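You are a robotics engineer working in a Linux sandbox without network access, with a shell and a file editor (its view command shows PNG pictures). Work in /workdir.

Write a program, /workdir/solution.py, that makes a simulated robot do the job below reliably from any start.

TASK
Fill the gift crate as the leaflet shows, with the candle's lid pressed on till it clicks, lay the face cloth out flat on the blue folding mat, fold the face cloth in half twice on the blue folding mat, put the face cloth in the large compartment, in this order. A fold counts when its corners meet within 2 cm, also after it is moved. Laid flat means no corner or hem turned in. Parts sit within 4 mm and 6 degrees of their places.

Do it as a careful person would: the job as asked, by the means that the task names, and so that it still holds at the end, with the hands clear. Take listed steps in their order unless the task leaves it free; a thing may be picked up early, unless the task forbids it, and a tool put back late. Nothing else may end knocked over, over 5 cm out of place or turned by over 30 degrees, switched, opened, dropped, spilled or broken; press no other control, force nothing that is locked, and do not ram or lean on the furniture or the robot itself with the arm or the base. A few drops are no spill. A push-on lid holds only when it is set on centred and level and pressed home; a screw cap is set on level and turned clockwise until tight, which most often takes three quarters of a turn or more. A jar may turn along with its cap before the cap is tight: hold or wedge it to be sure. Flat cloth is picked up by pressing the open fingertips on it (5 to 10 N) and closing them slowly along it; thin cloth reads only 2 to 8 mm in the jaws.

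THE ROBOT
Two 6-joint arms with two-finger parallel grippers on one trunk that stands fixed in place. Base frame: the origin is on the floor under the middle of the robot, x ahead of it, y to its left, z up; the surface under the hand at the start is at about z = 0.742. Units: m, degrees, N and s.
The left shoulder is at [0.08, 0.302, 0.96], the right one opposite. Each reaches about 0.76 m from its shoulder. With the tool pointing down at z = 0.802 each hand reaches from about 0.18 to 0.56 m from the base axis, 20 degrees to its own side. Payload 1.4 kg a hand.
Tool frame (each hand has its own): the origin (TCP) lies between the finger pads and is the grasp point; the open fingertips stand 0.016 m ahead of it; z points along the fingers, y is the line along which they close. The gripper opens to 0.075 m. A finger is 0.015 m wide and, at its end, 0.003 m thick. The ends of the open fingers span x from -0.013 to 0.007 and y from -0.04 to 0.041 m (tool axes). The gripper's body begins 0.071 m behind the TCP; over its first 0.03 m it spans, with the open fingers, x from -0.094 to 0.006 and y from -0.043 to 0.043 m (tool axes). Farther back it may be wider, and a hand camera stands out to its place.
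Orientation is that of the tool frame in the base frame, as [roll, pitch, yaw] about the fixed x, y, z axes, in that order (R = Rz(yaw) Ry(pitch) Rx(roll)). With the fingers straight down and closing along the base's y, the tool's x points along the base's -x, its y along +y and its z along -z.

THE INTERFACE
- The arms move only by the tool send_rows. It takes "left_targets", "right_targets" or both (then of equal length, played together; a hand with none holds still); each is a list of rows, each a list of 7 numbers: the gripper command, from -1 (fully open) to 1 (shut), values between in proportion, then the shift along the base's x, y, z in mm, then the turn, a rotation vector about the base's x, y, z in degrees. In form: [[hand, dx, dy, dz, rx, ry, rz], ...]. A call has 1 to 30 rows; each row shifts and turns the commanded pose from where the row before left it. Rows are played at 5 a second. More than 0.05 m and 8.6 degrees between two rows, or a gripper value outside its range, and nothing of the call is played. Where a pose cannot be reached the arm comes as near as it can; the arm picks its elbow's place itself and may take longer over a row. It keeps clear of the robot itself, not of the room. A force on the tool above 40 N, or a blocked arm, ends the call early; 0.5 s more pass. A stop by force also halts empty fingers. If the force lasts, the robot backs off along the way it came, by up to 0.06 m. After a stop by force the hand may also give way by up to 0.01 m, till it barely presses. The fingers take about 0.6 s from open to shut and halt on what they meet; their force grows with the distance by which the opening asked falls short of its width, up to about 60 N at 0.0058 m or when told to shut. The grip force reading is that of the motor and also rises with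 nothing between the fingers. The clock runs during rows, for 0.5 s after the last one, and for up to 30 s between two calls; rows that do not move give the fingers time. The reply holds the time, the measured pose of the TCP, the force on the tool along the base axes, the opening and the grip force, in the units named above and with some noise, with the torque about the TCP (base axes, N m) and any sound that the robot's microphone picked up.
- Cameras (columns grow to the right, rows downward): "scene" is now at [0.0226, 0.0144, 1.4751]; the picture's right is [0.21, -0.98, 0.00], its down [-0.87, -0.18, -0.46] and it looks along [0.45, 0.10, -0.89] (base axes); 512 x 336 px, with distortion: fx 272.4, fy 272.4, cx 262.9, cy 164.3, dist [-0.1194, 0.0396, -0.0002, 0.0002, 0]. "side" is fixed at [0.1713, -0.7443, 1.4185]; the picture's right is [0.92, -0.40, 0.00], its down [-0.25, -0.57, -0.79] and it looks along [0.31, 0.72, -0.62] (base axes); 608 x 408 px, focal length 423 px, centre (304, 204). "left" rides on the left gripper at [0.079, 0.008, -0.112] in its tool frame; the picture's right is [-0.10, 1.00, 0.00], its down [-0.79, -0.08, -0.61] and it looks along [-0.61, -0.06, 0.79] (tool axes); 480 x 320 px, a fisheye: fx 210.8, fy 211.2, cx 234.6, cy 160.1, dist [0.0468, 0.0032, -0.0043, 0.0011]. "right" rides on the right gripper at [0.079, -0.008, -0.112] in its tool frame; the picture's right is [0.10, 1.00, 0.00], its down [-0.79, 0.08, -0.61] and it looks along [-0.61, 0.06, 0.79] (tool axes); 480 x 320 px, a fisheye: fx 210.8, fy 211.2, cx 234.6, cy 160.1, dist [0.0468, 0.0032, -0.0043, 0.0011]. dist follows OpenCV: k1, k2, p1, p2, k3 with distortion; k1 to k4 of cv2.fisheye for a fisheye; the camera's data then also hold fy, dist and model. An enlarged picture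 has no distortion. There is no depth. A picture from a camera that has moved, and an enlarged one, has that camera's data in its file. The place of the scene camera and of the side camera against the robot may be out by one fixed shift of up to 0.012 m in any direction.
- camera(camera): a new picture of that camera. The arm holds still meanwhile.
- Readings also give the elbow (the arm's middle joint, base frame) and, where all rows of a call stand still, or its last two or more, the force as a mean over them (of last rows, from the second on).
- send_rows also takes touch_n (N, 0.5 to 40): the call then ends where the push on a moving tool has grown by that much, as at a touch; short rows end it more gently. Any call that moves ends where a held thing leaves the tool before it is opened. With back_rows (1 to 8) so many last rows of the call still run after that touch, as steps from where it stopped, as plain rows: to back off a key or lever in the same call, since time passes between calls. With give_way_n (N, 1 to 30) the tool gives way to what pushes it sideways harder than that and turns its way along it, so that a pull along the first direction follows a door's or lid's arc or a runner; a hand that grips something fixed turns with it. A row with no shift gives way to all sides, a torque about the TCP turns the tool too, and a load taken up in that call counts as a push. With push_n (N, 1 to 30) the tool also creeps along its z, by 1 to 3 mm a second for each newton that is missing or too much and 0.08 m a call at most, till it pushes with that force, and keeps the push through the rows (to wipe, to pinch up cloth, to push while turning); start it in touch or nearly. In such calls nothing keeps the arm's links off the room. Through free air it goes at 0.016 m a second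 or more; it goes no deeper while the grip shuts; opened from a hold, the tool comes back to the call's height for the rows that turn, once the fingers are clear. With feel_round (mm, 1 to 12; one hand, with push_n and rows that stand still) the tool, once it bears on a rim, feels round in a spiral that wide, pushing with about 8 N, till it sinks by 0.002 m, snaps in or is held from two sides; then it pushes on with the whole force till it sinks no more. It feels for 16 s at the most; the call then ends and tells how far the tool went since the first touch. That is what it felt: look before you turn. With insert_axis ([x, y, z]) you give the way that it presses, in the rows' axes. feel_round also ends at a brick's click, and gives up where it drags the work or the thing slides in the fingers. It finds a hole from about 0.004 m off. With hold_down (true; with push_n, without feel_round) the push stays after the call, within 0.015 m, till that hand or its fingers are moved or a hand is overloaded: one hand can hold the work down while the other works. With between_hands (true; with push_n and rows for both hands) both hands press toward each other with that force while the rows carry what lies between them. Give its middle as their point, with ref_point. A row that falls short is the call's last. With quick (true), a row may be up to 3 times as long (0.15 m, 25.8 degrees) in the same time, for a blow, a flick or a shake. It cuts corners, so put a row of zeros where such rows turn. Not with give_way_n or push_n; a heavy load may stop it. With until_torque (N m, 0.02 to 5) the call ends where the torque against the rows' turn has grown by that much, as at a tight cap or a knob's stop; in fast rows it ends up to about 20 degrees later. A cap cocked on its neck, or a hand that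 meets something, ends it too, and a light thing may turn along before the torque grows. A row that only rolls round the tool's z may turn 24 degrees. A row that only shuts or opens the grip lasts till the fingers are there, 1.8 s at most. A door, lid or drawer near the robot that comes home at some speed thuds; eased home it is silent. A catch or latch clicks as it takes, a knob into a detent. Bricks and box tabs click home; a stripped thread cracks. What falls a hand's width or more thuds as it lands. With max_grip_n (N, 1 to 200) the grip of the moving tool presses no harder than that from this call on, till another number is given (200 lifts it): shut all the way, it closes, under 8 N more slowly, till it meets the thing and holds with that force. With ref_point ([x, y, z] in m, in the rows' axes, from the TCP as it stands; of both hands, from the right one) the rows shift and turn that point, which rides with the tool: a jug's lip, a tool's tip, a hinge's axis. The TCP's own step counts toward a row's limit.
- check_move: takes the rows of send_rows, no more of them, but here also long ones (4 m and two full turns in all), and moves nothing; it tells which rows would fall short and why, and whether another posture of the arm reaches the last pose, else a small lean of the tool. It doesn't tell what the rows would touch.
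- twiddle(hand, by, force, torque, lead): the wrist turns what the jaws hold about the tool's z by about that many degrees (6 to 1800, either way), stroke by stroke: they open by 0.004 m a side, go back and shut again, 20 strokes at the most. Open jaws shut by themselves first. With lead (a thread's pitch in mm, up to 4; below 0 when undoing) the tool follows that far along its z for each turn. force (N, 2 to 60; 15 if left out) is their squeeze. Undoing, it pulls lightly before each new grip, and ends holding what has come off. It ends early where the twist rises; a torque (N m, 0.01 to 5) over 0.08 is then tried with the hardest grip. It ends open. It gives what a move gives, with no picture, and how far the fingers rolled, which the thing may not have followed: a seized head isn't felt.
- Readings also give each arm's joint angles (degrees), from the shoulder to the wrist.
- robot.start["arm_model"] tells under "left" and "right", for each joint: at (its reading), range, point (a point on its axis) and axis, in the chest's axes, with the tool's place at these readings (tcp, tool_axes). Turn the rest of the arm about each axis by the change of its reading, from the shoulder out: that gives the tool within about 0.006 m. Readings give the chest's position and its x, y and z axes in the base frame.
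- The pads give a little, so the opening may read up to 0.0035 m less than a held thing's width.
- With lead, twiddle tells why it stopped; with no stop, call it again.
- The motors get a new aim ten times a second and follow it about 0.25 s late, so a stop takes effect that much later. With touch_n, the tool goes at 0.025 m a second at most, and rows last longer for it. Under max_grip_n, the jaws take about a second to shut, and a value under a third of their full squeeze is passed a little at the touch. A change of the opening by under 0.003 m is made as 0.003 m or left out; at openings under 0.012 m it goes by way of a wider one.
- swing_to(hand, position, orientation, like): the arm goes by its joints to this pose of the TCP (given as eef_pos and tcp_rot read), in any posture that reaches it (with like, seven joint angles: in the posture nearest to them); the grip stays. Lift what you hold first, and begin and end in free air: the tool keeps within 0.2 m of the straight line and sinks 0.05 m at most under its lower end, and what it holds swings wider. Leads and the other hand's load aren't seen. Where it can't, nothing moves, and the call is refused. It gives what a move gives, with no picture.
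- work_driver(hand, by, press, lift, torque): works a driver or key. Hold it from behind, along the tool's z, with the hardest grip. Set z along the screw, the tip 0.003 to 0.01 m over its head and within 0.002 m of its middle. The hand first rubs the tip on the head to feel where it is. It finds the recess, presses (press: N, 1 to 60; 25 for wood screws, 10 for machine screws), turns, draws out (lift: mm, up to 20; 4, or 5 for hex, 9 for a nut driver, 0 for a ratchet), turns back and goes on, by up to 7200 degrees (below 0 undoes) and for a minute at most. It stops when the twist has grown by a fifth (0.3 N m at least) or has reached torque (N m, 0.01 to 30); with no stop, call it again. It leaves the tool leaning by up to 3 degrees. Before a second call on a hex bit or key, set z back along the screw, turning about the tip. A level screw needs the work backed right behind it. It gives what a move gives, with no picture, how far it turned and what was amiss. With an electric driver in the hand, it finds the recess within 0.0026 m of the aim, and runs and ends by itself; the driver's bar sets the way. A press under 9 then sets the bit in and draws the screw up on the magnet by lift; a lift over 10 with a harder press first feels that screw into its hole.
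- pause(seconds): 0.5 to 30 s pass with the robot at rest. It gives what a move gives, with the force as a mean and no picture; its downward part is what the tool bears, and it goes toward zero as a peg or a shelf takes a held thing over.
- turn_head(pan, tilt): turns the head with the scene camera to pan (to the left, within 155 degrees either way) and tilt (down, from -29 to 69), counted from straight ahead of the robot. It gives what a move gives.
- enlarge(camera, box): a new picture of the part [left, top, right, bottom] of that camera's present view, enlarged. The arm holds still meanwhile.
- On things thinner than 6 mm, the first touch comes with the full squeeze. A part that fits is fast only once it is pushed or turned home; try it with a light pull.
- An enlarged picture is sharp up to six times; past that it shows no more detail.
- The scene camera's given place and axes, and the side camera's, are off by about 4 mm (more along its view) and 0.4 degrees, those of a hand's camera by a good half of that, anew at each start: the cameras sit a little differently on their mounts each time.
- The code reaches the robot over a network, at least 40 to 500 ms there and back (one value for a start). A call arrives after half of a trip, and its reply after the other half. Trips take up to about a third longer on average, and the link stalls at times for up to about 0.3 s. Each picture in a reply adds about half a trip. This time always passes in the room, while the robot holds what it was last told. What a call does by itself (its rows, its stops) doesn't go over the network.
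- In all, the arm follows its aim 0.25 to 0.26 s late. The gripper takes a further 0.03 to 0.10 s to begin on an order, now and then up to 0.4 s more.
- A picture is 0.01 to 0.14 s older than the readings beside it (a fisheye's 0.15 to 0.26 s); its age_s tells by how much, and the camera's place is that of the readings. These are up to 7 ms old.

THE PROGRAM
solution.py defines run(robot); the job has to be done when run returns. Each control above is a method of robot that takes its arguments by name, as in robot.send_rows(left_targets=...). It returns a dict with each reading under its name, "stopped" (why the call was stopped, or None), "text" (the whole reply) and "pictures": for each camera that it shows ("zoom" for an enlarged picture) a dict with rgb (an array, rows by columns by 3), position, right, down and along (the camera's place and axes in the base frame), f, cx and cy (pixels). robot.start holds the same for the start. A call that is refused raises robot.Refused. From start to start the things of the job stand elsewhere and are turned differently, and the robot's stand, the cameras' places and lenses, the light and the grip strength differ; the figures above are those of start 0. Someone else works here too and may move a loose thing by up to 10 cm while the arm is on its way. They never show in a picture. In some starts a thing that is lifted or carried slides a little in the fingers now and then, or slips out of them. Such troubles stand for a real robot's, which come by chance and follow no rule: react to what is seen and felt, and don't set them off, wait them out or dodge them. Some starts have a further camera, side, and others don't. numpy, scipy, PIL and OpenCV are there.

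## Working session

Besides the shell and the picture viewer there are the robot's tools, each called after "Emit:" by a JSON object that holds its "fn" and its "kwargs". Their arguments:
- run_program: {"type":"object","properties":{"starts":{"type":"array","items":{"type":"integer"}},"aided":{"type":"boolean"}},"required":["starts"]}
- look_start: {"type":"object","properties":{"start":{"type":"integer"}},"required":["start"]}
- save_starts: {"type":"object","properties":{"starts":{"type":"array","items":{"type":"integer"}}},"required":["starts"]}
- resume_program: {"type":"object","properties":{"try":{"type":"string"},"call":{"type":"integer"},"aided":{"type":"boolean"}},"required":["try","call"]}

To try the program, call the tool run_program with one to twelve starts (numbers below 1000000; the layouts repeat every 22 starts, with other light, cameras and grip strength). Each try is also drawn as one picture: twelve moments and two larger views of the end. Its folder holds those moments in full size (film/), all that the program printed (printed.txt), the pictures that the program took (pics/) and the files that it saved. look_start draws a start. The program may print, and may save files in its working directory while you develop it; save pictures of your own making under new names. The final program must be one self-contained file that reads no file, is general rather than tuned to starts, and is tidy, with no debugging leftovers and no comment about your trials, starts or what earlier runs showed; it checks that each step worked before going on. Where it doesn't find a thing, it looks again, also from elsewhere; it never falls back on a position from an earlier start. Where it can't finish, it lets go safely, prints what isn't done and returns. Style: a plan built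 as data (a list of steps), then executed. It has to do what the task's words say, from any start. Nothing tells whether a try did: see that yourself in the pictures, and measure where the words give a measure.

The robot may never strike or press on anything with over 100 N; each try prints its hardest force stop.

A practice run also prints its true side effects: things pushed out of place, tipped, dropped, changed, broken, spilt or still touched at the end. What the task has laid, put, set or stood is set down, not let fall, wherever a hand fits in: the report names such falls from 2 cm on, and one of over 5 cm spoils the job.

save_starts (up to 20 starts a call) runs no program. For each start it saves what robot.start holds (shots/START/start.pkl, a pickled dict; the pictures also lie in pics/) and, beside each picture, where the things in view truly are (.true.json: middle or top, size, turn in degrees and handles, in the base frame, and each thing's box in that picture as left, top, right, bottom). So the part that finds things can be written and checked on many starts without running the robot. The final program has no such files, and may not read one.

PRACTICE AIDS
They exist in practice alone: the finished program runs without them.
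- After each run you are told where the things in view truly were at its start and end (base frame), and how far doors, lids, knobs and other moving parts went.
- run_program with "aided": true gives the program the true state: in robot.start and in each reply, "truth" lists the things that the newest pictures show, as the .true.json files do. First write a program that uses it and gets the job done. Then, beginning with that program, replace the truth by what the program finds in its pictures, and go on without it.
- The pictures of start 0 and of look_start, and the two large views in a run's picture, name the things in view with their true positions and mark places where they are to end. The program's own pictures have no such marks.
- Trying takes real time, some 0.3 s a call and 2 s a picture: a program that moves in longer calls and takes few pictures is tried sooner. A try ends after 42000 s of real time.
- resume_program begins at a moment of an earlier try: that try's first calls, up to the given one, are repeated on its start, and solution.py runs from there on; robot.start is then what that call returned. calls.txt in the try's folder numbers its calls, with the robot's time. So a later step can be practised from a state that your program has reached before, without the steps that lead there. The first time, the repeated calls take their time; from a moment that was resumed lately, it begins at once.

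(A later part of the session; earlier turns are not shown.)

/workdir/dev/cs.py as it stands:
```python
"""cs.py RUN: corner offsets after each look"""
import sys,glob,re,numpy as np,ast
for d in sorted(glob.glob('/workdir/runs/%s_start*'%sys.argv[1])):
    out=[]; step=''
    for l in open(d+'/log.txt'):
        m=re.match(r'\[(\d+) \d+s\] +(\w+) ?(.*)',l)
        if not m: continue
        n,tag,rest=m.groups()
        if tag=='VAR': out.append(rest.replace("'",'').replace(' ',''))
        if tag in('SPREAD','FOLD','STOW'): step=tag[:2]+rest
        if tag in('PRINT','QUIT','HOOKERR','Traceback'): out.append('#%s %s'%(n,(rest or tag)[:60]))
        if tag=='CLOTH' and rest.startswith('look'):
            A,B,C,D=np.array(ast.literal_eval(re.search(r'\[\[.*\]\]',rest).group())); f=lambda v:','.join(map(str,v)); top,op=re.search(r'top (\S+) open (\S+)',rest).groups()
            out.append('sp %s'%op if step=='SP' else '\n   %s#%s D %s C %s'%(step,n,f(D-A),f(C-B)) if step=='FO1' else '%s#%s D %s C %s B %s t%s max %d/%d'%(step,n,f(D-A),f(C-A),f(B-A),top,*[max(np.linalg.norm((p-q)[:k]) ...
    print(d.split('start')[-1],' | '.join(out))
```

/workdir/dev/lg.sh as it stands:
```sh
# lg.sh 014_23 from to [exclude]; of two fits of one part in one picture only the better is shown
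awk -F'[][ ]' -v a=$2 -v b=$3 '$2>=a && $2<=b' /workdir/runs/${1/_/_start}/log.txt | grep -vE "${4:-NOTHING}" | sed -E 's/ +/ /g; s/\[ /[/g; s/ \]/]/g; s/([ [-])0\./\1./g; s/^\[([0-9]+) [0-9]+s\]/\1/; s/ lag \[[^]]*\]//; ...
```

Emit:
{"fn": "run_program", "kwargs": {"starts": [176,177,181,183,184,186,188,191,192,193,194,197], "aided": true}}

```text
start 176: the program ran to its end; ended at 253 s after 163 calls; force stops 0; side effects: none; picture: runs/019_start176/film.png
truly, at the start (base frame, m): crate divider middle [0.47, -0.42, 0.771], turned -6.0 degrees; cork insert middle [0.565, -0.241, 0.753], turned -93.0 degrees; shower gel bottle middle [0.505, 0.464, 0.781], turned 76.0 degrees; lotion bottle middle [0.594, 0.139, 0.781], turned 96.0 degrees; lip balm stick middle [0.532, 0.416, 0.774], turned -127.0 degrees; bath salts jar middle [0.447, 0.369, 0.771], turned -123.0 degrees; travel candle middle [0.525, 0.34, 0.762], turned -117.0 degrees; candle lid middle [0.573, 0.076, 0.746], turned -23.0 degrees; face cloth middle [0.268, 0.43, 0.761], its own corners [[0.309, 0.496, 0.746], [0.219, 0.451, 0.743], [0.213, 0.299, 0.743], [0.375, 0.462, 0.745]], 34% lying open; blue folding mat top [0.38, 0.065, 0.742], turned -90.0 degrees; large compartment top [0.345, -0.23, 0.745], turned -90.0 degrees; gift crate middle [0.38, -0.23, 0.763], turned -90.0 degrees; divider holder middle [0.47, -0.42, 0.748], turned -6.0 degrees
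truly, at the end (base frame, m): crate divider middle [0.47, -0.42, 0.771], turned -6.0 degrees; cork insert middle [0.565, -0.241, 0.753], turned -93.0 degrees; shower gel bottle middle [0.505, 0.464, 0.781], turned 76.0 degrees; lotion bottle middle [0.594, 0.139, 0.781], turned 96.0 degrees; lip balm stick middle [0.532, 0.416, 0.774], turned -127.0 degrees; bath salts jar middle [0.447, 0.369, 0.771], turned -123.0 degrees; travel candle middle [0.525, 0.34, 0.762], turned -117.0 degrees; candle lid middle [0.573, 0.076, 0.746], turned -23.0 degrees; face cloth middle [0.35, -0.222, 0.76], its own corners [[0.287, -0.147, 0.749], [0.285, -0.152, 0.754], [0.297, -0.142, 0.763], [0.297, -0.169, 0.774]], 26% lying open; blue folding mat top [0.38, 0.065, 0.742], turned -90.0 degrees; large compartment top [0.345, -0.23, 0.745], turned -90.0 degrees; divider holder middle [0.47, -0.42, 0.748], turned -6.0 degrees; gift crate middle [0.38, -0.23, 0.763], turned -90.0 degrees

start 177: the program ran to its end; ended at 168 s after 125 calls; force stops 0; side effects: none; picture: runs/019_start177/film.png
truly, at the start (base frame, m): crate divider middle [0.518, -0.563, 0.771], turned -19.0 degrees; cork insert middle [0.735, -0.475, 0.753], turned -21.0 degrees; shower gel bottle middle [0.674, 0.194, 0.781], turned 164.0 degrees; lotion bottle middle [0.609, 0.199, 0.781], turned 159.0 degrees; lip balm stick middle [0.59, 0.278, 0.774], turned 96.0 degrees; bath salts jar middle [0.764, 0.165, 0.771], turned 20.0 degrees; travel candle middle [0.686, -0.052, 0.762], turned -70.0 degrees; candle lid middle [0.553, 0.367, 0.746], turned -74.0 degrees; face cloth middle [0.386, 0.28, 0.762], its own corners [[0.428, 0.344, 0.748], [0.336, 0.302, 0.743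], [0.338, 0.146, 0.743], [0.487, 0.314, 0.745]], 33% lying open; blue folding mat top [0.48, -0.085, 0.742], turned -90.0 degrees; large compartment top [0.445, -0.38, 0.745], turned -90.0 degrees; gift crate middle [0.48, -0.38, 0.763], turned -90.0 degrees
truly, at the end (base frame, m): crate divider middle [0.518, -0.563, 0.771], turned -19.0 degrees; cork insert middle [0.735, -0.475, 0.753], turned -21.0 degrees; shower gel bottle middle [0.674, 0.194, 0.781], turned 164.0 degrees; lotion bottle middle [0.609, 0.199, 0.781], turned 159.0 degrees; lip balm stick middle [0.59, 0.278, 0.774], turned 96.0 degrees; bath salts jar middle [0.764, 0.165, 0.771], turned 20.0 degrees; travel candle middle [0.686, -0.052, 0.762], turned -70.0 degrees; candle lid middle [0.553, 0.367, 0.746], turned -74.0 degrees; face cloth middle [0.445, -0.358, 0.758], its own corners [[0.383, -0.295, 0.749], [0.389, -0.301, 0.769], [0.373, -0.287, 0.766], [0.377, -0.288, 0.754]], 27% lying open; blue folding mat top [0.48, -0.085, 0.742], turned -90.0 degrees; large compartment top [0.445, -0.38, 0.745], turned -90.0 degrees; gift crate middle [0.48, -0.38, 0.763], turned -90.0 degrees; divider holder middle [0.518, -0.563, 0.748], turned -19.0 degrees; yellow ribbon spool middle [0.386, 0.845, 0.77], turned -90.0 degrees

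start 181: the program ran to its end; ended at 263 s after 139 calls; force stops 0; side effects: none; picture: runs/019_start181/film.png
truly, at the start (base frame, m): crate divider middle [0.431, -0.557, 0.771], turned 18.0 degrees; cork insert middle [0.651, -0.485, 0.753], turned 31.0 degrees; shower gel bottle middle [0.52, 0.181, 0.781], turned -59.0 degrees; lotion bottle middle [0.526, 0.246, 0.781], turned 22.0 degrees; lip balm stick middle [0.532, 0.124, 0.774], turned 76.0 degrees; bath salts jar middle [0.586, 0.14, 0.771], turned -144.0 degrees; travel candle middle [0.46, 0.131, 0.762], turned -120.0 degrees; candle lid middle [0.451, 0.233, 0.746], turned -2.0 degrees; face cloth middle [0.263, 0.195, 0.761], its own corners [[0.291, 0.268, 0.747], [0.21, 0.211, 0.743], [0.222, 0.062, 0.745], [0.36, 0.241, 0.745]], 33% lying open; blue folding mat top [0.38, -0.085, 0.742], turned -90.0 degrees; large compartment top [0.345, -0.38, 0.745], turned -90.0 degrees; gift crate middle [0.38, -0.38, 0.763], turned -90.0 degrees; divider holder middle [0.431, -0.557, 0.748], turned 18.0 degrees; leaflet middle [0.732, -0.106, 0.873], turned -89.0 degrees
truly, at the end (base frame, m): crate divider middle [0.431, -0.557, 0.771], turned 18.0 degrees; cork insert middle [0.651, -0.485, 0.753], turned 31.0 degrees; shower gel bottle middle [0.52, 0.181, 0.781], turned -59.0 degrees; lotion bottle middle [0.526, 0.246, 0.781], turned 22.0 degrees; lip balm stick middle [0.532, 0.124, 0.774], turned 76.0 degrees; bath salts jar middle [0.586, 0.14, 0.771], turned -144.0 degrees; travel candle middle [0.46, 0.131, 0.762], turned -120.0 degrees; candle lid middle [0.451, 0.233, 0.746], turned -2.0 degrees; face cloth middle [0.359, -0.095, 0.745], its own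 corners [[0.49, 0.043, 0.755], [0.501, -0.221, 0.754], [0.231, -0.24, 0.749], [0.218, 0.038, 0.745]], 99% lying open; blue folding mat top [0.38, -0.085, 0.742], turned -90.0 degrees; large compartment top [0.345, -0.38, 0.745], turned -90.0 degrees; gift crate middle [0.38, -0.38, 0.763], turned -90.0 degrees; leaflet middle [0.732, -0.106, 0.873], turned -89.0 degrees; divider holder middle [0.431, -0.557, 0.748], turned 18.0 degrees

start 183: the program ran to its end; ended at 263 s after 188 calls; force stops 0; side effects: none; picture: runs/019_start183/film.png
truly, at the start (base frame, m): crate divider middle [0.467, -0.516, 0.771], turned 16.0 degrees; cork insert middle [0.721, -0.439, 0.753], turned -53.0 degrees; shower gel bottle middle [0.657, 0.296, 0.781], turned 41.0 degrees; lotion bottle middle [0.585, 0.409, 0.781], turned 53.0 degrees; lip balm stick middle [0.567, 0.256, 0.774], turned -76.0 degrees; bath salts jar middle [0.603, 0.209, 0.771], turned 86.0 degrees; travel candle middle [0.696, 0.026, 0.762], turned -3.0 degrees; candle lid middle [0.526, 0.198, 0.746], turned 0.0 degrees; face cloth middle [0.367, 0.273, 0.762], its own corners [[0.399, 0.346, 0.743], [0.318, 0.29, 0.743], [0.327, 0.138, 0.743], [0.47, 0.311, 0.744]], 33% lying open; blue folding mat top [0.48, -0.035, 0.742], turned -90.0 degrees; large compartment top [0.445, -0.33, 0.745], turned -90.0 degrees; gift crate middle [0.48, -0.33, 0.763], turned -90.0 degrees
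truly, at the end (base frame, m): crate divider middle [0.467, -0.516, 0.771], turned 16.0 degrees; cork insert middle [0.721, -0.439, 0.753], turned -53.0 degrees; shower gel bottle middle [0.657, 0.296, 0.781], turned 41.0 degrees; lotion bottle middle [0.585, 0.409, 0.781], turned 53.0 degrees; lip balm stick middle [0.567, 0.256, 0.774], turned -76.0 degrees; bath salts jar middle [0.603, 0.209, 0.771], turned 86.0 degrees; travel candle middle [0.696, 0.026, 0.762], turned -3.0 degrees; candle lid middle [0.526, 0.198, 0.746], turned 0.0 degrees; face cloth middle [0.417, 0.016, 0.755], its own corners [[0.367, 0.078, 0.745], [0.352, 0.074, 0.765], [0.341, 0.089, 0.752], [0.35, 0.078, 0.745]], 28% lying open; blue folding mat top [0.48, -0.035, 0.742], turned -90.0 degrees; large compartment top [0.445, -0.33, 0.745], turned -90.0 degrees; divider holder middle [0.467, -0.516, 0.748], turned 16.0 degrees; gift crate middle [0.48, -0.33, 0.763], turned -90.0 degrees

start 184: the program ran to its end; ended at 215 s after 158 calls; force stops 0; side effects: none; picture: runs/019_start184/film.png
truly, at the start (base frame, m): crate divider middle [0.357, -0.397, 0.771], turned -17.0 degrees; cork insert middle [0.623, -0.045, 0.754], turned -89.0 degrees; shower gel bottle middle [0.52, 0.392, 0.781], turned -69.0 degrees; lotion bottle middle [0.432, 0.498, 0.781], turned -128.0 degrees; lip balm stick middle [0.631, 0.284, 0.774], turned -153.0 degrees; bath salts jar middle [0.499, 0.302, 0.771], turned 121.0 degrees; travel candle middle [0.334, 0.51, 0.762], turned 164.0 degrees; candle lid middle [0.569, 0.304, 0.746], turned -107.0 degrees; face cloth middle [0.335, 0.345, 0.761], its own corners [[0.353, 0.419, 0.745], [0.28, 0.351, 0.743],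 [0.327, 0.204, 0.745], [0.426, 0.41, 0.744]], 34% lying open; blue folding mat top [0.43, 0.065, 0.742], turned -90.0 degrees; large compartment top [0.395, -0.23, 0.745], turned -90.0 degrees; gift crate middle [0.43, -0.23, 0.763], turned -90.0 degrees; divider holder middle [0.357, -0.397, 0.748], turned -17.0 degrees
truly, at the end (base frame, m): crate divider middle [0.357, -0.397, 0.771], turned -17.0 degrees; cork insert middle [0.623, -0.045, 0.754], turned -89.0 degrees; shower gel bottle middle [0.52, 0.392, 0.781], turned -69.0 degrees; lotion bottle middle [0.432, 0.498, 0.781], turned -128.0 degrees; lip balm stick middle [0.631, 0.284, 0.774], turned -153.0 degrees; bath salts jar middle [0.499, 0.302, 0.771], turned 121.0 degrees; travel candle middle [0.334, 0.51, 0.762], turned 164.0 degrees; candle lid middle [0.569, 0.304, 0.746], turned -107.0 degrees; face cloth middle [0.399, -0.212, 0.759], its own corners [[0.333, -0.146, 0.749], [0.338, -0.151, 0.769], [0.342, -0.137, 0.759], [0.335, -0.144, 0.755]], 27% lying open; blue folding mat top [0.43, 0.065, 0.742], turned -90.0 degrees; large compartment top [0.395, -0.23, 0.745], turned -90.0 degrees; divider holder middle [0.357, -0.397, 0.748], turned -17.0 degrees; gift crate middle [0.43, -0.23, 0.763], turned -90.0 degrees

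start 186: the program ran to its end; ended at 264 s after 166 calls; force stops 0; side effects: none; picture: runs/019_start186/film.png
truly, at the start (base frame, m): crate divider middle [0.47, -0.513, 0.771], turned -11.0 degrees; cork insert middle [0.757, -0.342, 0.753], turned -124.0 degrees; shower gel bottle middle [0.688, 0.084, 0.781], turned -81.0 degrees; lotion bottle middle [0.603, 0.291, 0.781], turned 101.0 degrees; lip balm stick middle [0.694, -0.013, 0.774], turned 128.0 degrees; bath salts jar middle [0.577, 0.389, 0.771], turned 108.0 degrees; travel candle middle [0.544, 0.177, 0.762], turned -53.0 degrees; candle lid middle [0.662, 0.281, 0.746], turned 7.0 degrees; face cloth middle [0.364, 0.276, 0.763], its own corners [[0.399, 0.346, 0.743], [0.321, 0.289, 0.743], [0.329, 0.142, 0.743], [0.469, 0.309, 0.745]], 32% lying open; blue folding mat top [0.48, -0.035, 0.742], turned -90.0 degrees; large compartment top [0.445, -0.33, 0.745], turned -90.0 degrees; gift crate middle [0.48, -0.33, 0.763], turned -90.0 degrees; divider holder middle [0.47, -0.513, 0.748], turned -11.0 degrees
truly, at the end (base frame, m): crate divider middle [0.47, -0.513, 0.771], turned -11.0 degrees; cork insert middle [0.757, -0.342, 0.753], turned -124.0 degrees; shower gel bottle middle [0.688, 0.084, 0.781], turned -81.0 degrees; lotion bottle middle [0.603, 0.291, 0.781], turned 101.0 degrees; lip balm stick middle [0.694, -0.013, 0.774], turned 128.0 degrees; bath salts jar middle [0.577, 0.389, 0.771], turned 108.0 degrees; travel candle middle [0.544, 0.177, 0.762], turned -53.0 degrees; candle lid middle [0.662, 0.281, 0.746], turned 7.0 degrees; face cloth middle [0.425, 0.017, 0.755], its own corners [[0.364, 0.088, 0.745], [0.356, 0.057, 0.762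], [0.364, 0.087, 0.761], [0.349, 0.081, 0.745]], 27% lying open; blue folding mat top [0.48, -0.035, 0.742], turned -90.0 degrees; large compartment top [0.445, -0.33, 0.745], turned -90.0 degrees; gift crate middle [0.48, -0.33, 0.763], turned -90.0 degrees; leaflet middle [0.835, 0.047, 0.873], turned -86.0 degrees

start 188: the program ran to its end; ended at 210 s after 126 calls; force stops 0; side effects: none; picture: runs/019_start188/film.png
truly, at the start (base frame, m): crate divider middle [0.447, -0.521, 0.771], turned -8.0 degrees; cork insert middle [0.686, -0.339, 0.753], turned 105.0 degrees; shower gel bottle middle [0.441, 0.378, 0.781], turned -121.0 degrees; lotion bottle middle [0.64, 0.155, 0.781], turned -164.0 degrees; lip balm stick middle [0.505, 0.224, 0.774], turned 20.0 degrees; bath salts jar middle [0.554, 0.254, 0.771], turned -170.0 degrees; travel candle middle [0.624, 0.378, 0.762], turned -57.0 degrees; candle lid middle [0.585, 0.179, 0.746], turned -90.0 degrees; face cloth middle [0.379, 0.256, 0.761], its own corners [[0.405, 0.329, 0.745], [0.327, 0.268, 0.743], [0.358, 0.115, 0.745], [0.478, 0.307, 0.745]], 33% lying open; blue folding mat top [0.43, -0.035, 0.742], turned -90.0 degrees; large compartment top [0.395, -0.33, 0.745], turned -90.0 degrees; gift crate middle [0.43, -0.33, 0.763], turned -90.0 degrees
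truly, at the end (base frame, m): crate divider middle [0.447, -0.521, 0.771], turned -8.0 degrees; cork insert middle [0.686, -0.339, 0.753], turned 105.0 degrees; shower gel bottle middle [0.441, 0.378, 0.781], turned -121.0 degrees; lotion bottle middle [0.64, 0.155, 0.781], turned -164.0 degrees; lip balm stick middle [0.505, 0.224, 0.774], turned 20.0 degrees; bath salts jar middle [0.554, 0.254, 0.771], turned -170.0 degrees; travel candle middle [0.624, 0.378, 0.762], turned -57.0 degrees; candle lid middle [0.585, 0.179, 0.746], turned -90.0 degrees; face cloth middle [0.402, -0.308, 0.758], its own corners [[0.338, -0.25, 0.749], [0.336, -0.243, 0.768], [0.331, -0.237, 0.758], [0.349, -0.239, 0.75]], 28% lying open; blue folding mat top [0.43, -0.035, 0.742], turned -90.0 degrees; large compartment top [0.395, -0.33, 0.745], turned -90.0 degrees; divider holder middle [0.447, -0.521, 0.748], turned -8.0 degrees; gift crate middle [0.43, -0.33, 0.763], turned -90.0 degrees

start 191: the program ran to its end; ended at 178 s after 129 calls; force stops 0; side effects: none; picture: runs/019_start191/film.png
truly, at the start (base frame, m): crate divider middle [0.37, -0.395, 0.771], turned 25.0 degrees; cork insert middle [0.616, -0.265, 0.753], turned -85.0 degrees; shower gel bottle middle [0.654, 0.181, 0.781], turned 132.0 degrees; lotion bottle middle [0.712, 0.244, 0.781], turned 22.0 degrees; lip balm stick middle [0.694, 0.373, 0.774], turned -142.0 degrees; bath salts jar middle [0.471, 0.449, 0.771], turned -6.0 degrees; travel candle middle [0.496, 0.292, 0.762], turned 90.0 degrees; candle lid middle [0.591, 0.34, 0.746], turned -40.0 degrees; face cloth middle [0.313, 0.328, 0.762], its own corners [[0.33, 0.402, 0.743], [0.26, 0.329, 0.743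], [0.316, 0.188, 0.745], [0.394, 0.396, 0.746]], 33% lying open; blue folding mat top [0.43, 0.065, 0.742], turned -90.0 degrees; large compartment top [0.395, -0.23, 0.745], turned -90.0 degrees; gift crate middle [0.43, -0.23, 0.763], turned -90.0 degrees; divider holder middle [0.37, -0.395, 0.748], turned 25.0 degrees
truly, at the end (base frame, m): crate divider middle [0.37, -0.395, 0.771], turned 25.0 degrees; cork insert middle [0.616, -0.265, 0.753], turned -85.0 degrees; shower gel bottle middle [0.654, 0.181, 0.781], turned 132.0 degrees; lotion bottle middle [0.712, 0.244, 0.781], turned 22.0 degrees; lip balm stick middle [0.694, 0.373, 0.774], turned -142.0 degrees; bath salts jar middle [0.471, 0.449, 0.771], turned -6.0 degrees; travel candle middle [0.496, 0.292, 0.762], turned 90.0 degrees; candle lid middle [0.591, 0.34, 0.746], turned -40.0 degrees; face cloth middle [0.394, -0.217, 0.759], its own corners [[0.324, -0.164, 0.749], [0.337, -0.149, 0.768], [0.336, -0.137, 0.76], [0.323, -0.156, 0.755]], 27% lying open; blue folding mat top [0.43, 0.065, 0.742], turned -90.0 degrees; large compartment top [0.395, -0.23, 0.745], turned -90.0 degrees; divider holder middle [0.37, -0.395, 0.748], turned 25.0 degrees; gift crate middle [0.43, -0.23, 0.763], turned -90.0 degrees

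start 192: the program ran to its end; ended at 261 s after 144 calls; force stops 0; side effects: none; picture: runs/019_start192/film.png
truly, at the start (base frame, m): crate divider middle [0.441, -0.536, 0.771], turned 16.0 degrees; cork insert middle [0.72, -0.48, 0.753], turned 91.0 degrees; shower gel bottle middle [0.628, 0.219, 0.781], turned 54.0 degrees; lotion bottle middle [0.685, 0.044, 0.781], turned 51.0 degrees; lip balm stick middle [0.568, 0.139, 0.774], turned 83.0 degrees; bath salts jar middle [0.55, 0.219, 0.771], turned 166.0 degrees; travel candle middle [0.668, 0.104, 0.762], turned -144.0 degrees; candle lid middle [0.722, 0.223, 0.746], turned 1.0 degrees; face cloth middle [0.352, 0.164, 0.761], its own corners [[0.389, 0.231, 0.747], [0.3, 0.182, 0.743], [0.311, 0.024, 0.744], [0.451, 0.208, 0.744]], 33% lying open; blue folding mat top [0.48, -0.085, 0.742], turned -90.0 degrees; large compartment top [0.445, -0.38, 0.745], turned -90.0 degrees
truly, at the end (base frame, m): crate divider middle [0.441, -0.536, 0.771], turned 16.0 degrees; cork insert middle [0.72, -0.48, 0.753], turned 91.0 degrees; shower gel bottle middle [0.628, 0.219, 0.781], turned 54.0 degrees; lotion bottle middle [0.685, 0.044, 0.781], turned 51.0 degrees; lip balm stick middle [0.568, 0.139, 0.774], turned 83.0 degrees; bath salts jar middle [0.55, 0.219, 0.771], turned 166.0 degrees; travel candle middle [0.668, 0.104, 0.762], turned -144.0 degrees; candle lid middle [0.722, 0.223, 0.746], turned 1.0 degrees; face cloth middle [0.45, -0.356, 0.759], its own corners [[0.391, -0.287, 0.749], [0.405, -0.304, 0.772], [0.385, -0.287, 0.763], [0.38, -0.287, 0.753]], 26% lying open; blue folding mat top [0.48, -0.085, 0.742], turned -90.0 degrees; large compartment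 top [0.445, -0.38, 0.745], turned -90.0 degrees; gift crate middle [0.48, -0.38, 0.763], turned -90.0 degrees; divider holder middle [0.441, -0.536, 0.748], turned 16.0 degrees; yellow ribbon spool middle [0.386, 0.845, 0.77], turned -90.0 degrees

start 193: the program ran to its end; ended at 260 s after 152 calls; force stops 0; side effects: none; picture: runs/019_start193/film.png
truly, at the start (base frame, m): crate divider middle [0.352, -0.366, 0.771], turned -34.0 degrees; cork insert middle [0.623, -0.171, 0.753], turned -92.0 degrees; shower gel bottle middle [0.673, 0.47, 0.781], turned 6.0 degrees; lotion bottle middle [0.625, 0.446, 0.781], turned 174.0 degrees; lip balm stick middle [0.634, 0.047, 0.774], turned -66.0 degrees; bath salts jar middle [0.495, 0.51, 0.771], turned -9.0 degrees; travel candle middle [0.492, 0.364, 0.762], turned -140.0 degrees; candle lid middle [0.612, 0.351, 0.746], turned 76.0 degrees; face cloth middle [0.325, 0.433, 0.762], its own corners [[0.366, 0.499, 0.748], [0.275, 0.455, 0.743], [0.275, 0.3, 0.743], [0.417, 0.466, 0.746]], 33% lying open; blue folding mat top [0.43, 0.115, 0.742], turned -90.0 degrees; large compartment top [0.395, -0.18, 0.745], turned -90.0 degrees; divider holder middle [0.352, -0.366, 0.748], turned -34.0 degrees; gift crate middle [0.43, -0.18, 0.763], turned -90.0 degrees
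truly, at the end (base frame, m): crate divider middle [0.352, -0.366, 0.771], turned -34.0 degrees; cork insert middle [0.623, -0.171, 0.753], turned -92.0 degrees; shower gel bottle middle [0.673, 0.47, 0.781], turned 6.0 degrees; lotion bottle middle [0.625, 0.446, 0.781], turned 174.0 degrees; lip balm stick middle [0.634, 0.047, 0.774], turned -66.0 degrees; bath salts jar middle [0.495, 0.51, 0.771], turned -9.0 degrees; travel candle middle [0.492, 0.364, 0.762], turned -140.0 degrees; candle lid middle [0.612, 0.351, 0.746], turned 76.0 degrees; face cloth middle [0.48, 0.138, 0.755], its own corners [[0.318, 0.086, 0.745], [0.455, 0.094, 0.746], [0.593, 0.168, 0.748], [0.49, 0.029, 0.75]], 44% lying open; blue folding mat top [0.43, 0.115, 0.742], turned -90.0 degrees; large compartment top [0.395, -0.18, 0.745], turned -90.0 degrees; gift crate middle [0.43, -0.18, 0.763], turned -90.0 degrees; leaflet middle [0.823, 0.08, 0.873], turned -83.0 degrees; divider holder middle [0.352, -0.366, 0.748], turned -34.0 degrees

start 194: the program ran to its end; ended at 227 s after 156 calls; force stops 0; side effects: none; picture: runs/019_start194/film.png
truly, at the start (base frame, m): crate divider middle [0.381, -0.426, 0.771], turned 18.0 degrees; cork insert middle [0.617, -0.228, 0.753], turned -86.0 degrees; shower gel bottle middle [0.676, 0.306, 0.781], turned 138.0 degrees; lotion bottle middle [0.706, 0.385, 0.781], turned 106.0 degrees; lip balm stick middle [0.473, 0.322, 0.774], turned -75.0 degrees; bath salts jar middle [0.518, 0.416, 0.771], turned 121.0 degrees; travel candle middle [0.625, 0.124, 0.762], turned 118.0 degrees; candle lid middle [0.608, 0.432, 0.746], turned -34.0 degrees; face cloth middle [0.32, 0.368, 0.762], its own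 corners [[0.359, 0.428, 0.743], [0.27, 0.386, 0.743], [0.28, 0.232, 0.745], [0.42, 0.409, 0.744]], 33% lying open; blue folding mat top [0.43, 0.065, 0.742], turned -90.0 degrees; large compartment top [0.395, -0.23, 0.745], turned -90.0 degrees; gift crate middle [0.43, -0.23, 0.763], turned -90.0 degrees; divider holder middle [0.381, -0.426, 0.748], turned 18.0 degrees
truly, at the end (base frame, m): crate divider middle [0.381, -0.426, 0.771], turned 18.0 degrees; cork insert middle [0.617, -0.228, 0.753], turned -86.0 degrees; shower gel bottle middle [0.676, 0.306, 0.781], turned 138.0 degrees; lotion bottle middle [0.706, 0.385, 0.781], turned 106.0 degrees; lip balm stick middle [0.473, 0.322, 0.774], turned -75.0 degrees; bath salts jar middle [0.518, 0.416, 0.771], turned 121.0 degrees; travel candle middle [0.625, 0.124, 0.762], turned 118.0 degrees; candle lid middle [0.608, 0.432, 0.746], turned -34.0 degrees; face cloth middle [0.394, -0.233, 0.759], its own corners [[0.325, -0.176, 0.749], [0.341, -0.167, 0.769], [0.336, -0.153, 0.759], [0.322, -0.166, 0.753]], 27% lying open; blue folding mat top [0.43, 0.065, 0.742], turned -90.0 degrees; large compartment top [0.395, -0.23, 0.745], turned -90.0 degrees; divider holder middle [0.381, -0.426, 0.748], turned 18.0 degrees; gift crate middle [0.43, -0.23, 0.763], turned -90.0 degrees

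start 197: the program ran to its end; ended at 260 s after 161 calls; force stops 0; side effects: none; picture: runs/019_start197/film.png
truly, at the start (base frame, m): crate divider middle [0.474, -0.491, 0.771], turned -22.0 degrees; cork insert middle [0.755, -0.397, 0.753], turned -78.0 degrees; shower gel bottle middle [0.549, 0.341, 0.781], turned 152.0 degrees; lotion bottle middle [0.511, 0.183, 0.781], turned 102.0 degrees; lip balm stick middle [0.535, 0.277, 0.774], turned 120.0 degrees; bath salts jar middle [0.662, -0.02, 0.772], turned 156.0 degrees; travel candle middle [0.612, 0.417, 0.762], turned -137.0 degrees; candle lid middle [0.625, 0.207, 0.746], turned -61.0 degrees; face cloth middle [0.368, 0.223, 0.762], its own corners [[0.378, 0.301, 0.748], [0.313, 0.224, 0.743], [0.368, 0.081, 0.745], [0.445, 0.296, 0.744]], 33% lying open; blue folding mat top [0.48, -0.035, 0.742], turned -90.0 degrees; large compartment top [0.445, -0.33, 0.745], turned -90.0 degrees; gift crate middle [0.48, -0.33, 0.763], turned -90.0 degrees
truly, at the end (base frame, m): crate divider middle [0.474, -0.491, 0.771], turned -22.0 degrees; cork insert middle [0.755, -0.397, 0.753], turned -78.0 degrees; shower gel bottle middle [0.549, 0.341, 0.781], turned 152.0 degrees; lotion bottle middle [0.511, 0.183, 0.781], turned 103.0 degrees; lip balm stick middle [0.535, 0.277, 0.774], turned 120.0 degrees; bath salts jar middle [0.662, -0.02, 0.772], turned 156.0 degrees; travel candle middle [0.612, 0.417, 0.762], turned -137.0 degrees; candle lid middle [0.625, 0.207, 0.746], turned -61.0 degrees; face cloth middle [0.405, 0.038, 0.755], its own corners [[0.339, 0.097, 0.745], [0.344, 0.086, 0.766], [0.326, 0.085, 0.752], [0.325, 0.1, 0.745]], 27% lying open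; blue folding mat top [0.48, -0.035, 0.742], turned -90.0 degrees; gift crate middle [0.48, -0.33, 0.763], turned -90.0 degrees; leaflet middle [0.809, -0.044, 0.873], turned -89.0 degrees
```

```bash
cd /workdir/dev; cp -r ../src ../src_019; python3 cs.py 019
```

```text
176 {} | sp 0.34 | sp 0.56 | sp 0.79 | sp 1.0 | 
   FO1#122 D -1,-270,0 C -4,-268,1 | FO2#145 D 9,-26,23 C 4,3,15 B -3,-5,5 t56 max 29/35 | ST#163 D 10,-22,25 C 10,5,14 B -2,-5,5 t49 max 27/34 | #163 All steps are done.
177 {inset2:0.07} | sp 0.33 | sp 0.99 | 
   FO1#84 D -7,2,5 C -19,7,0 | FO2#107 D -7,3,5 C -12,7,18 B -1,-6,21 t40 max 17/22 | ST#125 D -6,7,5 C -10,8,17 B 6,-6,20 t44 max 21/23 | #125 All steps are done.
181 {} | sp 0.33 | sp 0.98 | sp 0.98 | #91 face cloth: a hand was stopped on its way to it | sp 0.98 | #102 face cloth: a hand was stopped on its way to it | sp 0.98 | #113 face cloth: a hand was stopped on its way to it | sp 0.98 | #139 QUIT
183 {inset2:0.07} | sp 0.33 | sp 0.99 | sp 0.98 | sp 0.99 | sp 0.99 | 
   FO1#167 D -17,-1,0 C -18,1,0 | #188 QUIT
184 {lean:20} | sp 0.34 | sp 0.99 | sp 0.99 | #108 face cloth: a hand was stopped on its way to it | 
   FO1#115 D 0,-7,14 C -4,3,16 | FO2#140 D -2,-6,6 C 2,10,10 B 0,-9,19 t31 max 19/21 | ST#158 D 2,2,6 C 9,9,10 B 5,-5,20 t35 max 14/21 | #158 All steps are done.
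186 {} | sp 0.32 | sp 0.98 | sp 0.99 | sp 0.99 | 
   FO1#143 D -14,-3,0 C -1,-2,6 | FO2#165 D -15,-7,0 C 0,-1,16 B -8,-31,17 t42 max 32/36 | #166 QUIT
188 {lean:20} | sp 0.33 | sp 0.99 | 
   FO1#87 D 5,9,4 C -14,6,5 | FO2#110 D 7,9,1 C -17,10,7 B -8,2,20 t33 max 24/25 | ST#126 D 11,11,1 C -7,13,9 B -2,7,19 t36 max 18/22 | #126 All steps are done.
191 {bite:0.031,bite2:0.03} | sp 0.33 | sp 0.99 | 
   FO1#88 D -9,-1,5 C -4,3,5 | FO2#111 D -9,0,5 C 3,19,12 B 2,4,19 t32 max 22/23 | ST#129 D -1,8,6 C 12,27,11 B 13,15,19 t37 max 29/31 | #129 All steps are done.
192 {bite:0.031,bite2:0.03} | sp 0.33 | sp 0.97 | sp 0.99 | 
   FO1#109 D -12,-1,4 C -28,0,0 | FO2#130 D -13,-2,4 C -11,-4,15 B 9,-27,24 t46 max 33/38 | #144 QUIT
193 {} | sp 0.33 | sp 0.56 | #55 face cloth: stopped in row 5 (left hand): the held thing lef | sp 0.34 | sp 0.32 | sp 0.39 | sp 0.47 | #152 QUIT
194 {} | sp 0.33 | sp 0.98 | sp 1.0 | 
   FO1#117 D -11,-2,4 C -2,-1,8 | FO2#140 D -11,-1,4 C 1,15,10 B 3,-1,20 t34 max 20/21 | ST#156 D -3,10,4 C 11,23,10 B 16,9,20 t40 max 25/27 | #156 All steps are done.
197 {} | sp 0.33 | sp 0.97 | sp 0.99 | sp 0.99 | #138 face cloth: a hand was stopped on its way to it | 
   FO1#145 D -15,3,0 C -17,9,13 | #161 QUIT
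```

```bash
cd /workdir/dev && bash lg.sh 019_181 20 139 'spot|travel|CHECK|grip \{|crate' | cut -c1-260 | head -70; cat show.py
```

```text
23 SPREAD
26 CLOTH look [[-89, 353, 5], [-170, 296, 1], [-158, 147, 3], [-20, 326, 3]] top 58 open .33
26 quad [[-153, 373], [-157, 149], [-61, 172], [-20, 326]] area .32 corners [(-20, 326, .0), (-113, 381, 2.9), (-153, 373, 2.8), (
26 PERFORM l .4 [-48, 303] 42/-5/10 > [103, 115, 11] 44/0/25 | r .9 [-135, 177] -119/-5/-20 > [103, -115, 11] -45/0/25
28 shift [-1, 2]
29 shift [-1, 1]
33 pinched l o 5.7 F [2 1 2] tip [-42, 310, 1] | r o 2.7 F [-3 -3 5] tip [-144, 173, 8]
35 CLOTH pinched [[-89, 353, 5], [-170, 296, 1], [-146, 171, 5], [-35, 304, 10]] top 57 open .33
37 carried l o 5.7 F [-3  2] tip [102, 115, 11] | r o 2.1 F [-3  1] tip [102, -114, 14]
39 CLOTH carried [[-143, 156, 3], [-148, -122, 4], [101, -116, 12], [105, 112, 20]] top 29 open .95
41 released l o 46.2 F [  -2] tip [118, 128, 60] | r o 46.2 F [1  -2] tip [118, -130, 66]
43 CLOTH released [[-143, 156, 3], [-148, -122, 4], [120, -132, 10], [126, 132, 11]] top 13 open .98
49 ironed l o 66.0 F [-2 - 7] tip [119, 124, 6] | r o 66.0 F [-3 1 4] tip [120, -127, 5]
51 CLOTH ironed [[-134, 156, 3], [-145, -121, 4], [128, -127, 4], [136, 121, 11]] top 17 open .96
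56 CLOTH look [[-135, 156, 3], [-145, -121, 4], [127, -131, 4], [137, 125, 11]] top 13 open .98
56 quad [[-133, 155], [-143, -121], [129, -129], [140, 124]] area .97 corners [(140, 124, .0), (-133, 155, .0), (-142, -121, .1), 
56 PERFORM l .4 [112, 102] 44/-5/25 > [103, 115, 11] 44/0/25 | r .5 [105, -102] -50/-5/10 > [103, -115, 11] -45/0/25
58 shift [1, -2]
59 shift [0, 0]
64 pinched l o 3.9 F [2 - 1] tip [118, 103, 6] | r o 3.0 F [3 -3 8] tip [110, -112, 1]
66 CLOTH pinched [[-128, 151, 3], [-133, -125, 4], [115, -111, 5], [115, 109, 16]] top 16 open .94
68 carried l o 3.6 F [-3 2 ] tip [101, 114, 14] | r o 3.0 F [-2  1] tip [100, -114, 10]
70 CLOTH carried [[-151, 142, 3], [-143, -135, 4], [104, -112, 15], [97, 118, 24]] top 24 open .97
72 released l o 45.6 F [1 -1 -1] tip [118, 129, 65] | r o 46.2 F [1  -1] tip [117, -131, 61]
74 CLOTH released [[-152, 142, 3], [-143, -135, 4], [126, -132, 3], [121, 134, 12]] top 12 open .99
80 ironed l o 65.7 F [-3  5] tip [120, 126, 7] | r o 66.0 F [-3 1 4] tip [119, -126, 5]
82 CLOTH ironed [[-140, 143, 3], [-138, -135, 4], [135, -127, 3], [133, 127, 12]] top 14 open .96
87 CLOTH look [[-141, 143, 3], [-138, -135, 4], [135, -130, 3], [133, 130, 11]] top 13 open .98
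87 quad [[-139, 142], [-136, -134], [136, -130], [137, 129]] area .98 corners [(137, 129, .0), (-138, 143, .0), (-136, -134, .2), 
87 PERFORM l .8 [-115, 115] 139/-5/32 > [103, 115, 12] -135/29/25 | r 1.3 [-111, -108] -142/-5/17 > [103, -115, 12] 124/14/25
89 shift [-4, -2]
90 shift [-1, 1]
91 ! send_rows None ["right hand out of reach, approached as far as the arm can: row 4 (row 4: the arm would meet the robot's body
91 PRINT face cloth: a hand was stopped on its way to it
98 CLOTH look [[-141, 143, 3], [-138, -135, 4], [135, -130, 3], [133, 130, 11]] top 13 open .98
98 quad [[-139, 142], [-136, -134], [136, -130], [137, 129]] area .98 corners [(137, 129, .0), (-139, 142, .0), (-136, -133, .3), 
98 PERFORM l .8 [-115, 115] 140/-5/32 > [103, 115, 12] -135/29/25 | r 1.3 [-112, -107] -142/-5/17 > [103, -115, 12] 124/14/25
100 shift [-3, -2]
101 shift [-1, 1]
102 ! send_rows None ["right hand out of reach, approached as far as the arm can: row 4 (row 4: the arm would meet the robot's bod
102 PRINT face cloth: a hand was stopped on its way to it
109 CLOTH look [[-141, 143, 3], [-138, -135, 4], [135, -130, 3], [133, 130, 11]] top 13 open .98
109 quad [[-139, 142], [-136, -134], [136, -131], [137, 129]] area .98 corners [(137, 129, .0), (-138, 143, .0), (-136, -133, .4),
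109 PERFORM l .8 [-115, 115] 139/-5/32 > [103, 115, 12] -135/29/25 | r 1.3 [-112, -107] -142/-5/17 > [103, -115, 12] 124/14/25
111 shift [-4, -2]
112 shift [-1, 0]
113 ! send_rows None ["right hand out of reach, approached as far as the arm can: row 5 (row 5: the arm would meet the robot's bod
113 PRINT face cloth: a hand was stopped on its way to it
120 CLOTH look [[-141, 143, 3], [-138, -135, 4], [135, -130, 3], [133, 130, 11]] top 13 open .98
120 quad [[-139, 142], [-136, -134], [136, -130], [137, 129]] area .98 corners [(137, 129, .0), (-139, 142, .0), (-136, -134, .3),
120 PERFORM l .8 [-116, 115] 139/-5/32 > [103, 115, 12] -135/29/25 | r 1.3 [-111, -108] -142/-5/17 > [103, -115, 12] 124/14/25
122 shift [-4, -2]
123 shift [-1, 0]
128 pinched l o 2.1 F [-2 4 10] tip [-125, 117, 5] | r o 3.0 F [-1 -3 8] tip [-116, -112, 2]
130 CLOTH pinched [[-121, 119, 5], [-117, -115, 7], [131, -137, 3], [128, 136, 11]] top 15 open .98
132 carried l o 1.8 F [-4 1 1] tip [104, 116, 15] | r o 2.7 F [-3 - 1] tip [103, -116, 11]
134 CLOTH carried [[104, 118, 17], [101, -118, 17], [-149, -155, 7], [-162, 123, 3]] top 23 open .97
136 released l o 46.5 F [  -1] tip [118, 128, 70] | r o 45.9 F [ 1 -2] tip [117, -129, 66]
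138 CLOTH released [[110, 128, 13], [121, -136, 12], [-149, -155, 7], [-162, 123, 3]] top 13 open .99
139 QUIT
139 END wall 1602 cpu 24
# show.py rundir out cols scale calls(e.g. 5-20,33)
import sys; sys.path.insert(0,'/workdir/dev')
from rig import *
def sheet(ims,out,cols,w=512,h=340):
    M=np.zeros((h*((len(ims)+cols-1)//cols),w*cols,3),np.uint8)
    for k,(n,im) in enumerate(ims):
        s=min(w/im.shape[1],h/im.shape[0]); im=cv2.resize(im,(int(im.shape[1]*s),int(im.shape[0]*s)),interpolation=cv2.INTER_AREA if s<1 else cv2.INTER_CUBIC)
        cv2.putText(im,str(n),(3,14),0,.5,(255,255,255),3);cv2.putText(im,str(n),(3,14),0,.5,(255,0,0),1)
        M[k//cols*h:k//cols*h+im.shape[0],k%cols*w:k%cols*w+im.shape[1]]=im
    cv2.imwrite(out,M[...,::-1])
if __name__=='__main__':
    cols=int(sys.argv[1]); sc=float(sys.argv[2]); ims=[]
    for a in sys.argv[3:]:
        d,sel=(a+':1-9999').split(':')[:2]; C=calls('/workdir/runs/'+d.replace('_','_start'))
        for part in sel.split(','):
            x=[int(v) for v in part.split('-')]
            for j,c in enumerate(C):
                i=c[2].get('n',j)
                if x[0]<=i<=x[-1]:
                    for k,p in unpack(c[2])['pictures'].items(): ims.append((f'{d} #{i}',p['rgb']))
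    sheet(ims,'/workdir/view/a.png',cols,int(512*sc),int(340*sc)); print(len(ims))
```

```bash
cd /workdir/dev && for s in 176 183 184 186 192 194 197; do echo == $s; bash lg.sh 019_$s 20 160 'spot|travel|CHECK|grip \{|crate' | grep -E "CLOTH (rel|iro|look)|FOLD|!" | cut -c1-130 | awk '/FOLD/{exit}{print}' | tail -n +2; done; python3 show.py 4 0.7 019_181:42,43,50,51,56,73,74,81,82,87 019_183:54-58
```

```text
== 176
38 CLOTH released [[-84, 410, 1], [-171, 295, 2], [-81, 40, 8], [11, 287, 3]] top 38 open .56
43 CLOTH look [[-84, 410, 1], [-171, 295, 2], [-81, 40, 8], [11, 287, 3]] top 38 open .56
55 CLOTH released [[97, 250, 1], [-171, 291, 2], [-134, 23, 3], [16, -11, 12]] top 39 open .79
60 CLOTH look [[97, 250, 1], [-171, 291, 2], [-134, 23, 3], [16, -11, 12]] top 39 open .79
78 CLOTH released [[-143, 140, 3], [121, 142, 17], [127, -128, 13], [-145, -135, 3]] top 17 open 1.0
86 CLOTH ironed [[-142, 140, 3], [129, 138, 10], [132, -126, 12], [-142, -137, 3]] top 12 open .99
91 CLOTH look [[-142, 140, 3], [131, 140, 10], [132, -127, 12], [-142, -137, 3]] top 12 open 1.0
== 183
44 CLOTH released [[-144, 159, 3], [-154, -117, 4], [114, -130, 14], [126, 127, 13]] top 14 open .99
50 CLOTH ironed [[-130, 163, 3], [-154, -113, 4], [120, -130, 11], [142, 117, 12]] top 16 open .97
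55 CLOTH look [[-131, 163, 3], [-154, -113, 4], [118, -135, 10], [141, 120, 12]] top 14 open .99
72 CLOTH released [[-154, 154, 3], [-159, -124, 4], [114, -127, 10], [119, 134, 12]] top 12 open 1.0
77 CLOTH ironed [[-147, 155, 3], [-154, -123, 4], [123, -121, 6], [130, 132, 10]] top 18 open .98
82 CLOTH look [[-147, 155, 3], [-155, -123, 4], [120, -127, 9], [129, 132, 10]] top 14 open .98
99 CLOTH released [[-161, 143, 3], [-160, -136, 3], [114, -130, 9], [115, 129, 13]] top 13 open .98
104 CLOTH ironed [[-150, 146, 3], [-158, -133, 3], [120, -129, 7], [127, 120, 11]] top 16 open .98
109 CLOTH look [[-151, 146, 3], [-158, -133, 3], [118, -133, 9], [125, 124, 10]] top 13 open .99
127 CLOTH released [[-164, 127, 3], [-149, -151, 3], [121, -134, 12], [112, 131, 11]] top 12 open 1.0
132 CLOTH ironed [[-155, 131, 3], [-146, -148, 3], [131, -134, 9], [123, 124, 9]] top 13 open .99
137 CLOTH look [[-155, 131, 3], [-146, -148, 3], [129, -136, 8], [122, 126, 9]] top 10 open .99
== 184
44 CLOTH released [[-145, 163, 3], [-165, -112, 4], [108, -138, 6], [125, 128, 9]] top 9 open 1.0
50 CLOTH ironed [[-135, 165, 3], [-162, -111, 4], [114, -135, 5], [137, 120, 9]] top 13 open .99
55 CLOTH look [[-136, 165, 3], [-162, -111, 4], [112, -137, 5], [136, 121, 9]] top 12 open .99
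73 CLOTH released [[-149, 147, 3], [-151, -130, 4], [122, -132, 5], [121, 132, 10]] top 11 open 1.0
81 CLOTH ironed [[-141, 148, 3], [-145, -130, 4], [128, -132, 3], [133, 128, 10]] top 10 open .99
86 CLOTH look [[-142, 148, 3], [-145, -130, 4], [128, -132, 3], [132, 130, 10]] top 10 open .99
== 186
43 CLOTH released [[-143, 166, 3], [-164, -111, 4], [109, -131, 7], [125, 130, 10]] top 10 open .99
49 CLOTH ironed [[-136, 168, 3], [-163, -109, 4], [114, -127, 6], [133, 122, 10]] top 20 open .98
54 CLOTH look [[-136, 168, 3], [-163, -109, 4], [113, -129, 6], [132, 125, 10]] top 19 open .98
72 CLOTH released [[-155, 150, 3], [-159, -128, 4], [114, -128, 11], [115, 136, 11]] top 11 open 1.0
77 CLOTH ironed [[-146, 152, 3], [-154, -126, 4], [123, -124, 9], [129, 131, 9]] top 18 open .98
82 CLOTH look [[-146, 152, 3], [-154, -126, 4], [121, -128, 9], [129, 131, 9]] top 16 open .99
100 CLOTH released [[-166, 127, 3], [-148, -150, 4], [123, -133, 12], [110, 133, 13]] top 13 open 1.0
105 CLOTH ironed [[-158, 129, 3], [-142, -149, 4], [132, -131, 11], [119, 125, 12]] top 12 open .99
110 CLOTH look [[-158, 128, 3], [-142, -149, 4], [132, -133, 10], [116, 130, 12]] top 12 open .99
== 192
41 CLOTH released [[-147, 153, 3], [-155, -125, 4], [115, -132, 11], [124, 122, 13]] top 13 open .98
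46 CLOTH ironed [[-140, 153, 3], [-147, -125, 4], [128, -126, 10], [133, 112, 11]] top 23 open .95
51 CLOTH look [[-141, 153, 3], [-147, -125, 4], [127, -129, 9], [132, 120, 11]] top 21 open .97
70 CLOTH released [[-160, 135, 3], [-154, -141, 4], [119, -132, 11], [116, 134, 11]] top 11 open 1.0
75 CLOTH ironed [[-154, 138, 3], [-149, -140, 4], [128, -128, 8], [123, 126, 12]] top 16 open .99
80 CLOTH look [[-154, 138, 3], [-149, -140, 4], [126, -131, 9], [123, 130, 9]] top 14 open .99
== 194
44 CLOTH released [[-149, 150, 3], [-155, -128, 4], [117, -134, 3], [122, 128, 11]] top 11 open 1.0
52 CLOTH ironed [[-141, 150, 3], [-148, -128, 4], [130, -131, 3], [133, 118, 11]] top 15 open .97
57 CLOTH look [[-141, 150, 3], [-148, -128, 4], [128, -133, 3], [131, 125, 10]] top 13 open .98
73 CLOTH released [[-150, 141, 3], [-149, -136, 4], [123, -137, 3], [121, 132, 11]] top 11 open 1.0
78 CLOTH ironed [[-141, 141, 3], [-140, -137, 4], [133, -134, 3], [134, 125, 10]] top 12 open .98
83 CLOTH look [[-141, 141, 3], [-140, -137, 4], [131, -137, 3], [133, 128, 10]] top 10 open 1.0
== 197
44 CLOTH released [[-143, 164, 3], [-166, -113, 4], [105, -134, 10], [127, 125, 8]] top 11 open .98
52 CLOTH ironed [[-126, 167, 3], [-163, -109, 4], [112, -133, 7], [145, 107, 9]] top 20 open .97
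57 CLOTH look [[-127, 167, 3], [-163, -109, 4], [111, -134, 8], [143, 112, 8]] top 20 open .97
75 CLOTH released [[-157, 136, 3], [-148, -141, 4], [123, -132, 11], [116, 134, 15]] top 15 open 1.0
81 CLOTH ironed [[-141, 140, 3], [-142, -139, 4], [131, -132, 9], [131, 121, 15]] top 18 open .98
86 CLOTH look [[-141, 140, 3], [-142, -139, 4], [131, -134, 8], [133, 124, 11]] top 16 open .99
104 CLOTH released [[-162, 128, 3], [-146, -149, 4], [124, -132, 12], [110, 134, 10]] top 12 open 1.0
111 CLOTH ironed [[-157, 130, 3], [-142, -148, 4], [132, -129, 8], [119, 127, 8]] top 15 open .98
116 CLOTH look [[-157, 130, 3], [-142, -148, 4], [132, -130, 8], [118, 131, 8]] top 13 open .99
14
```

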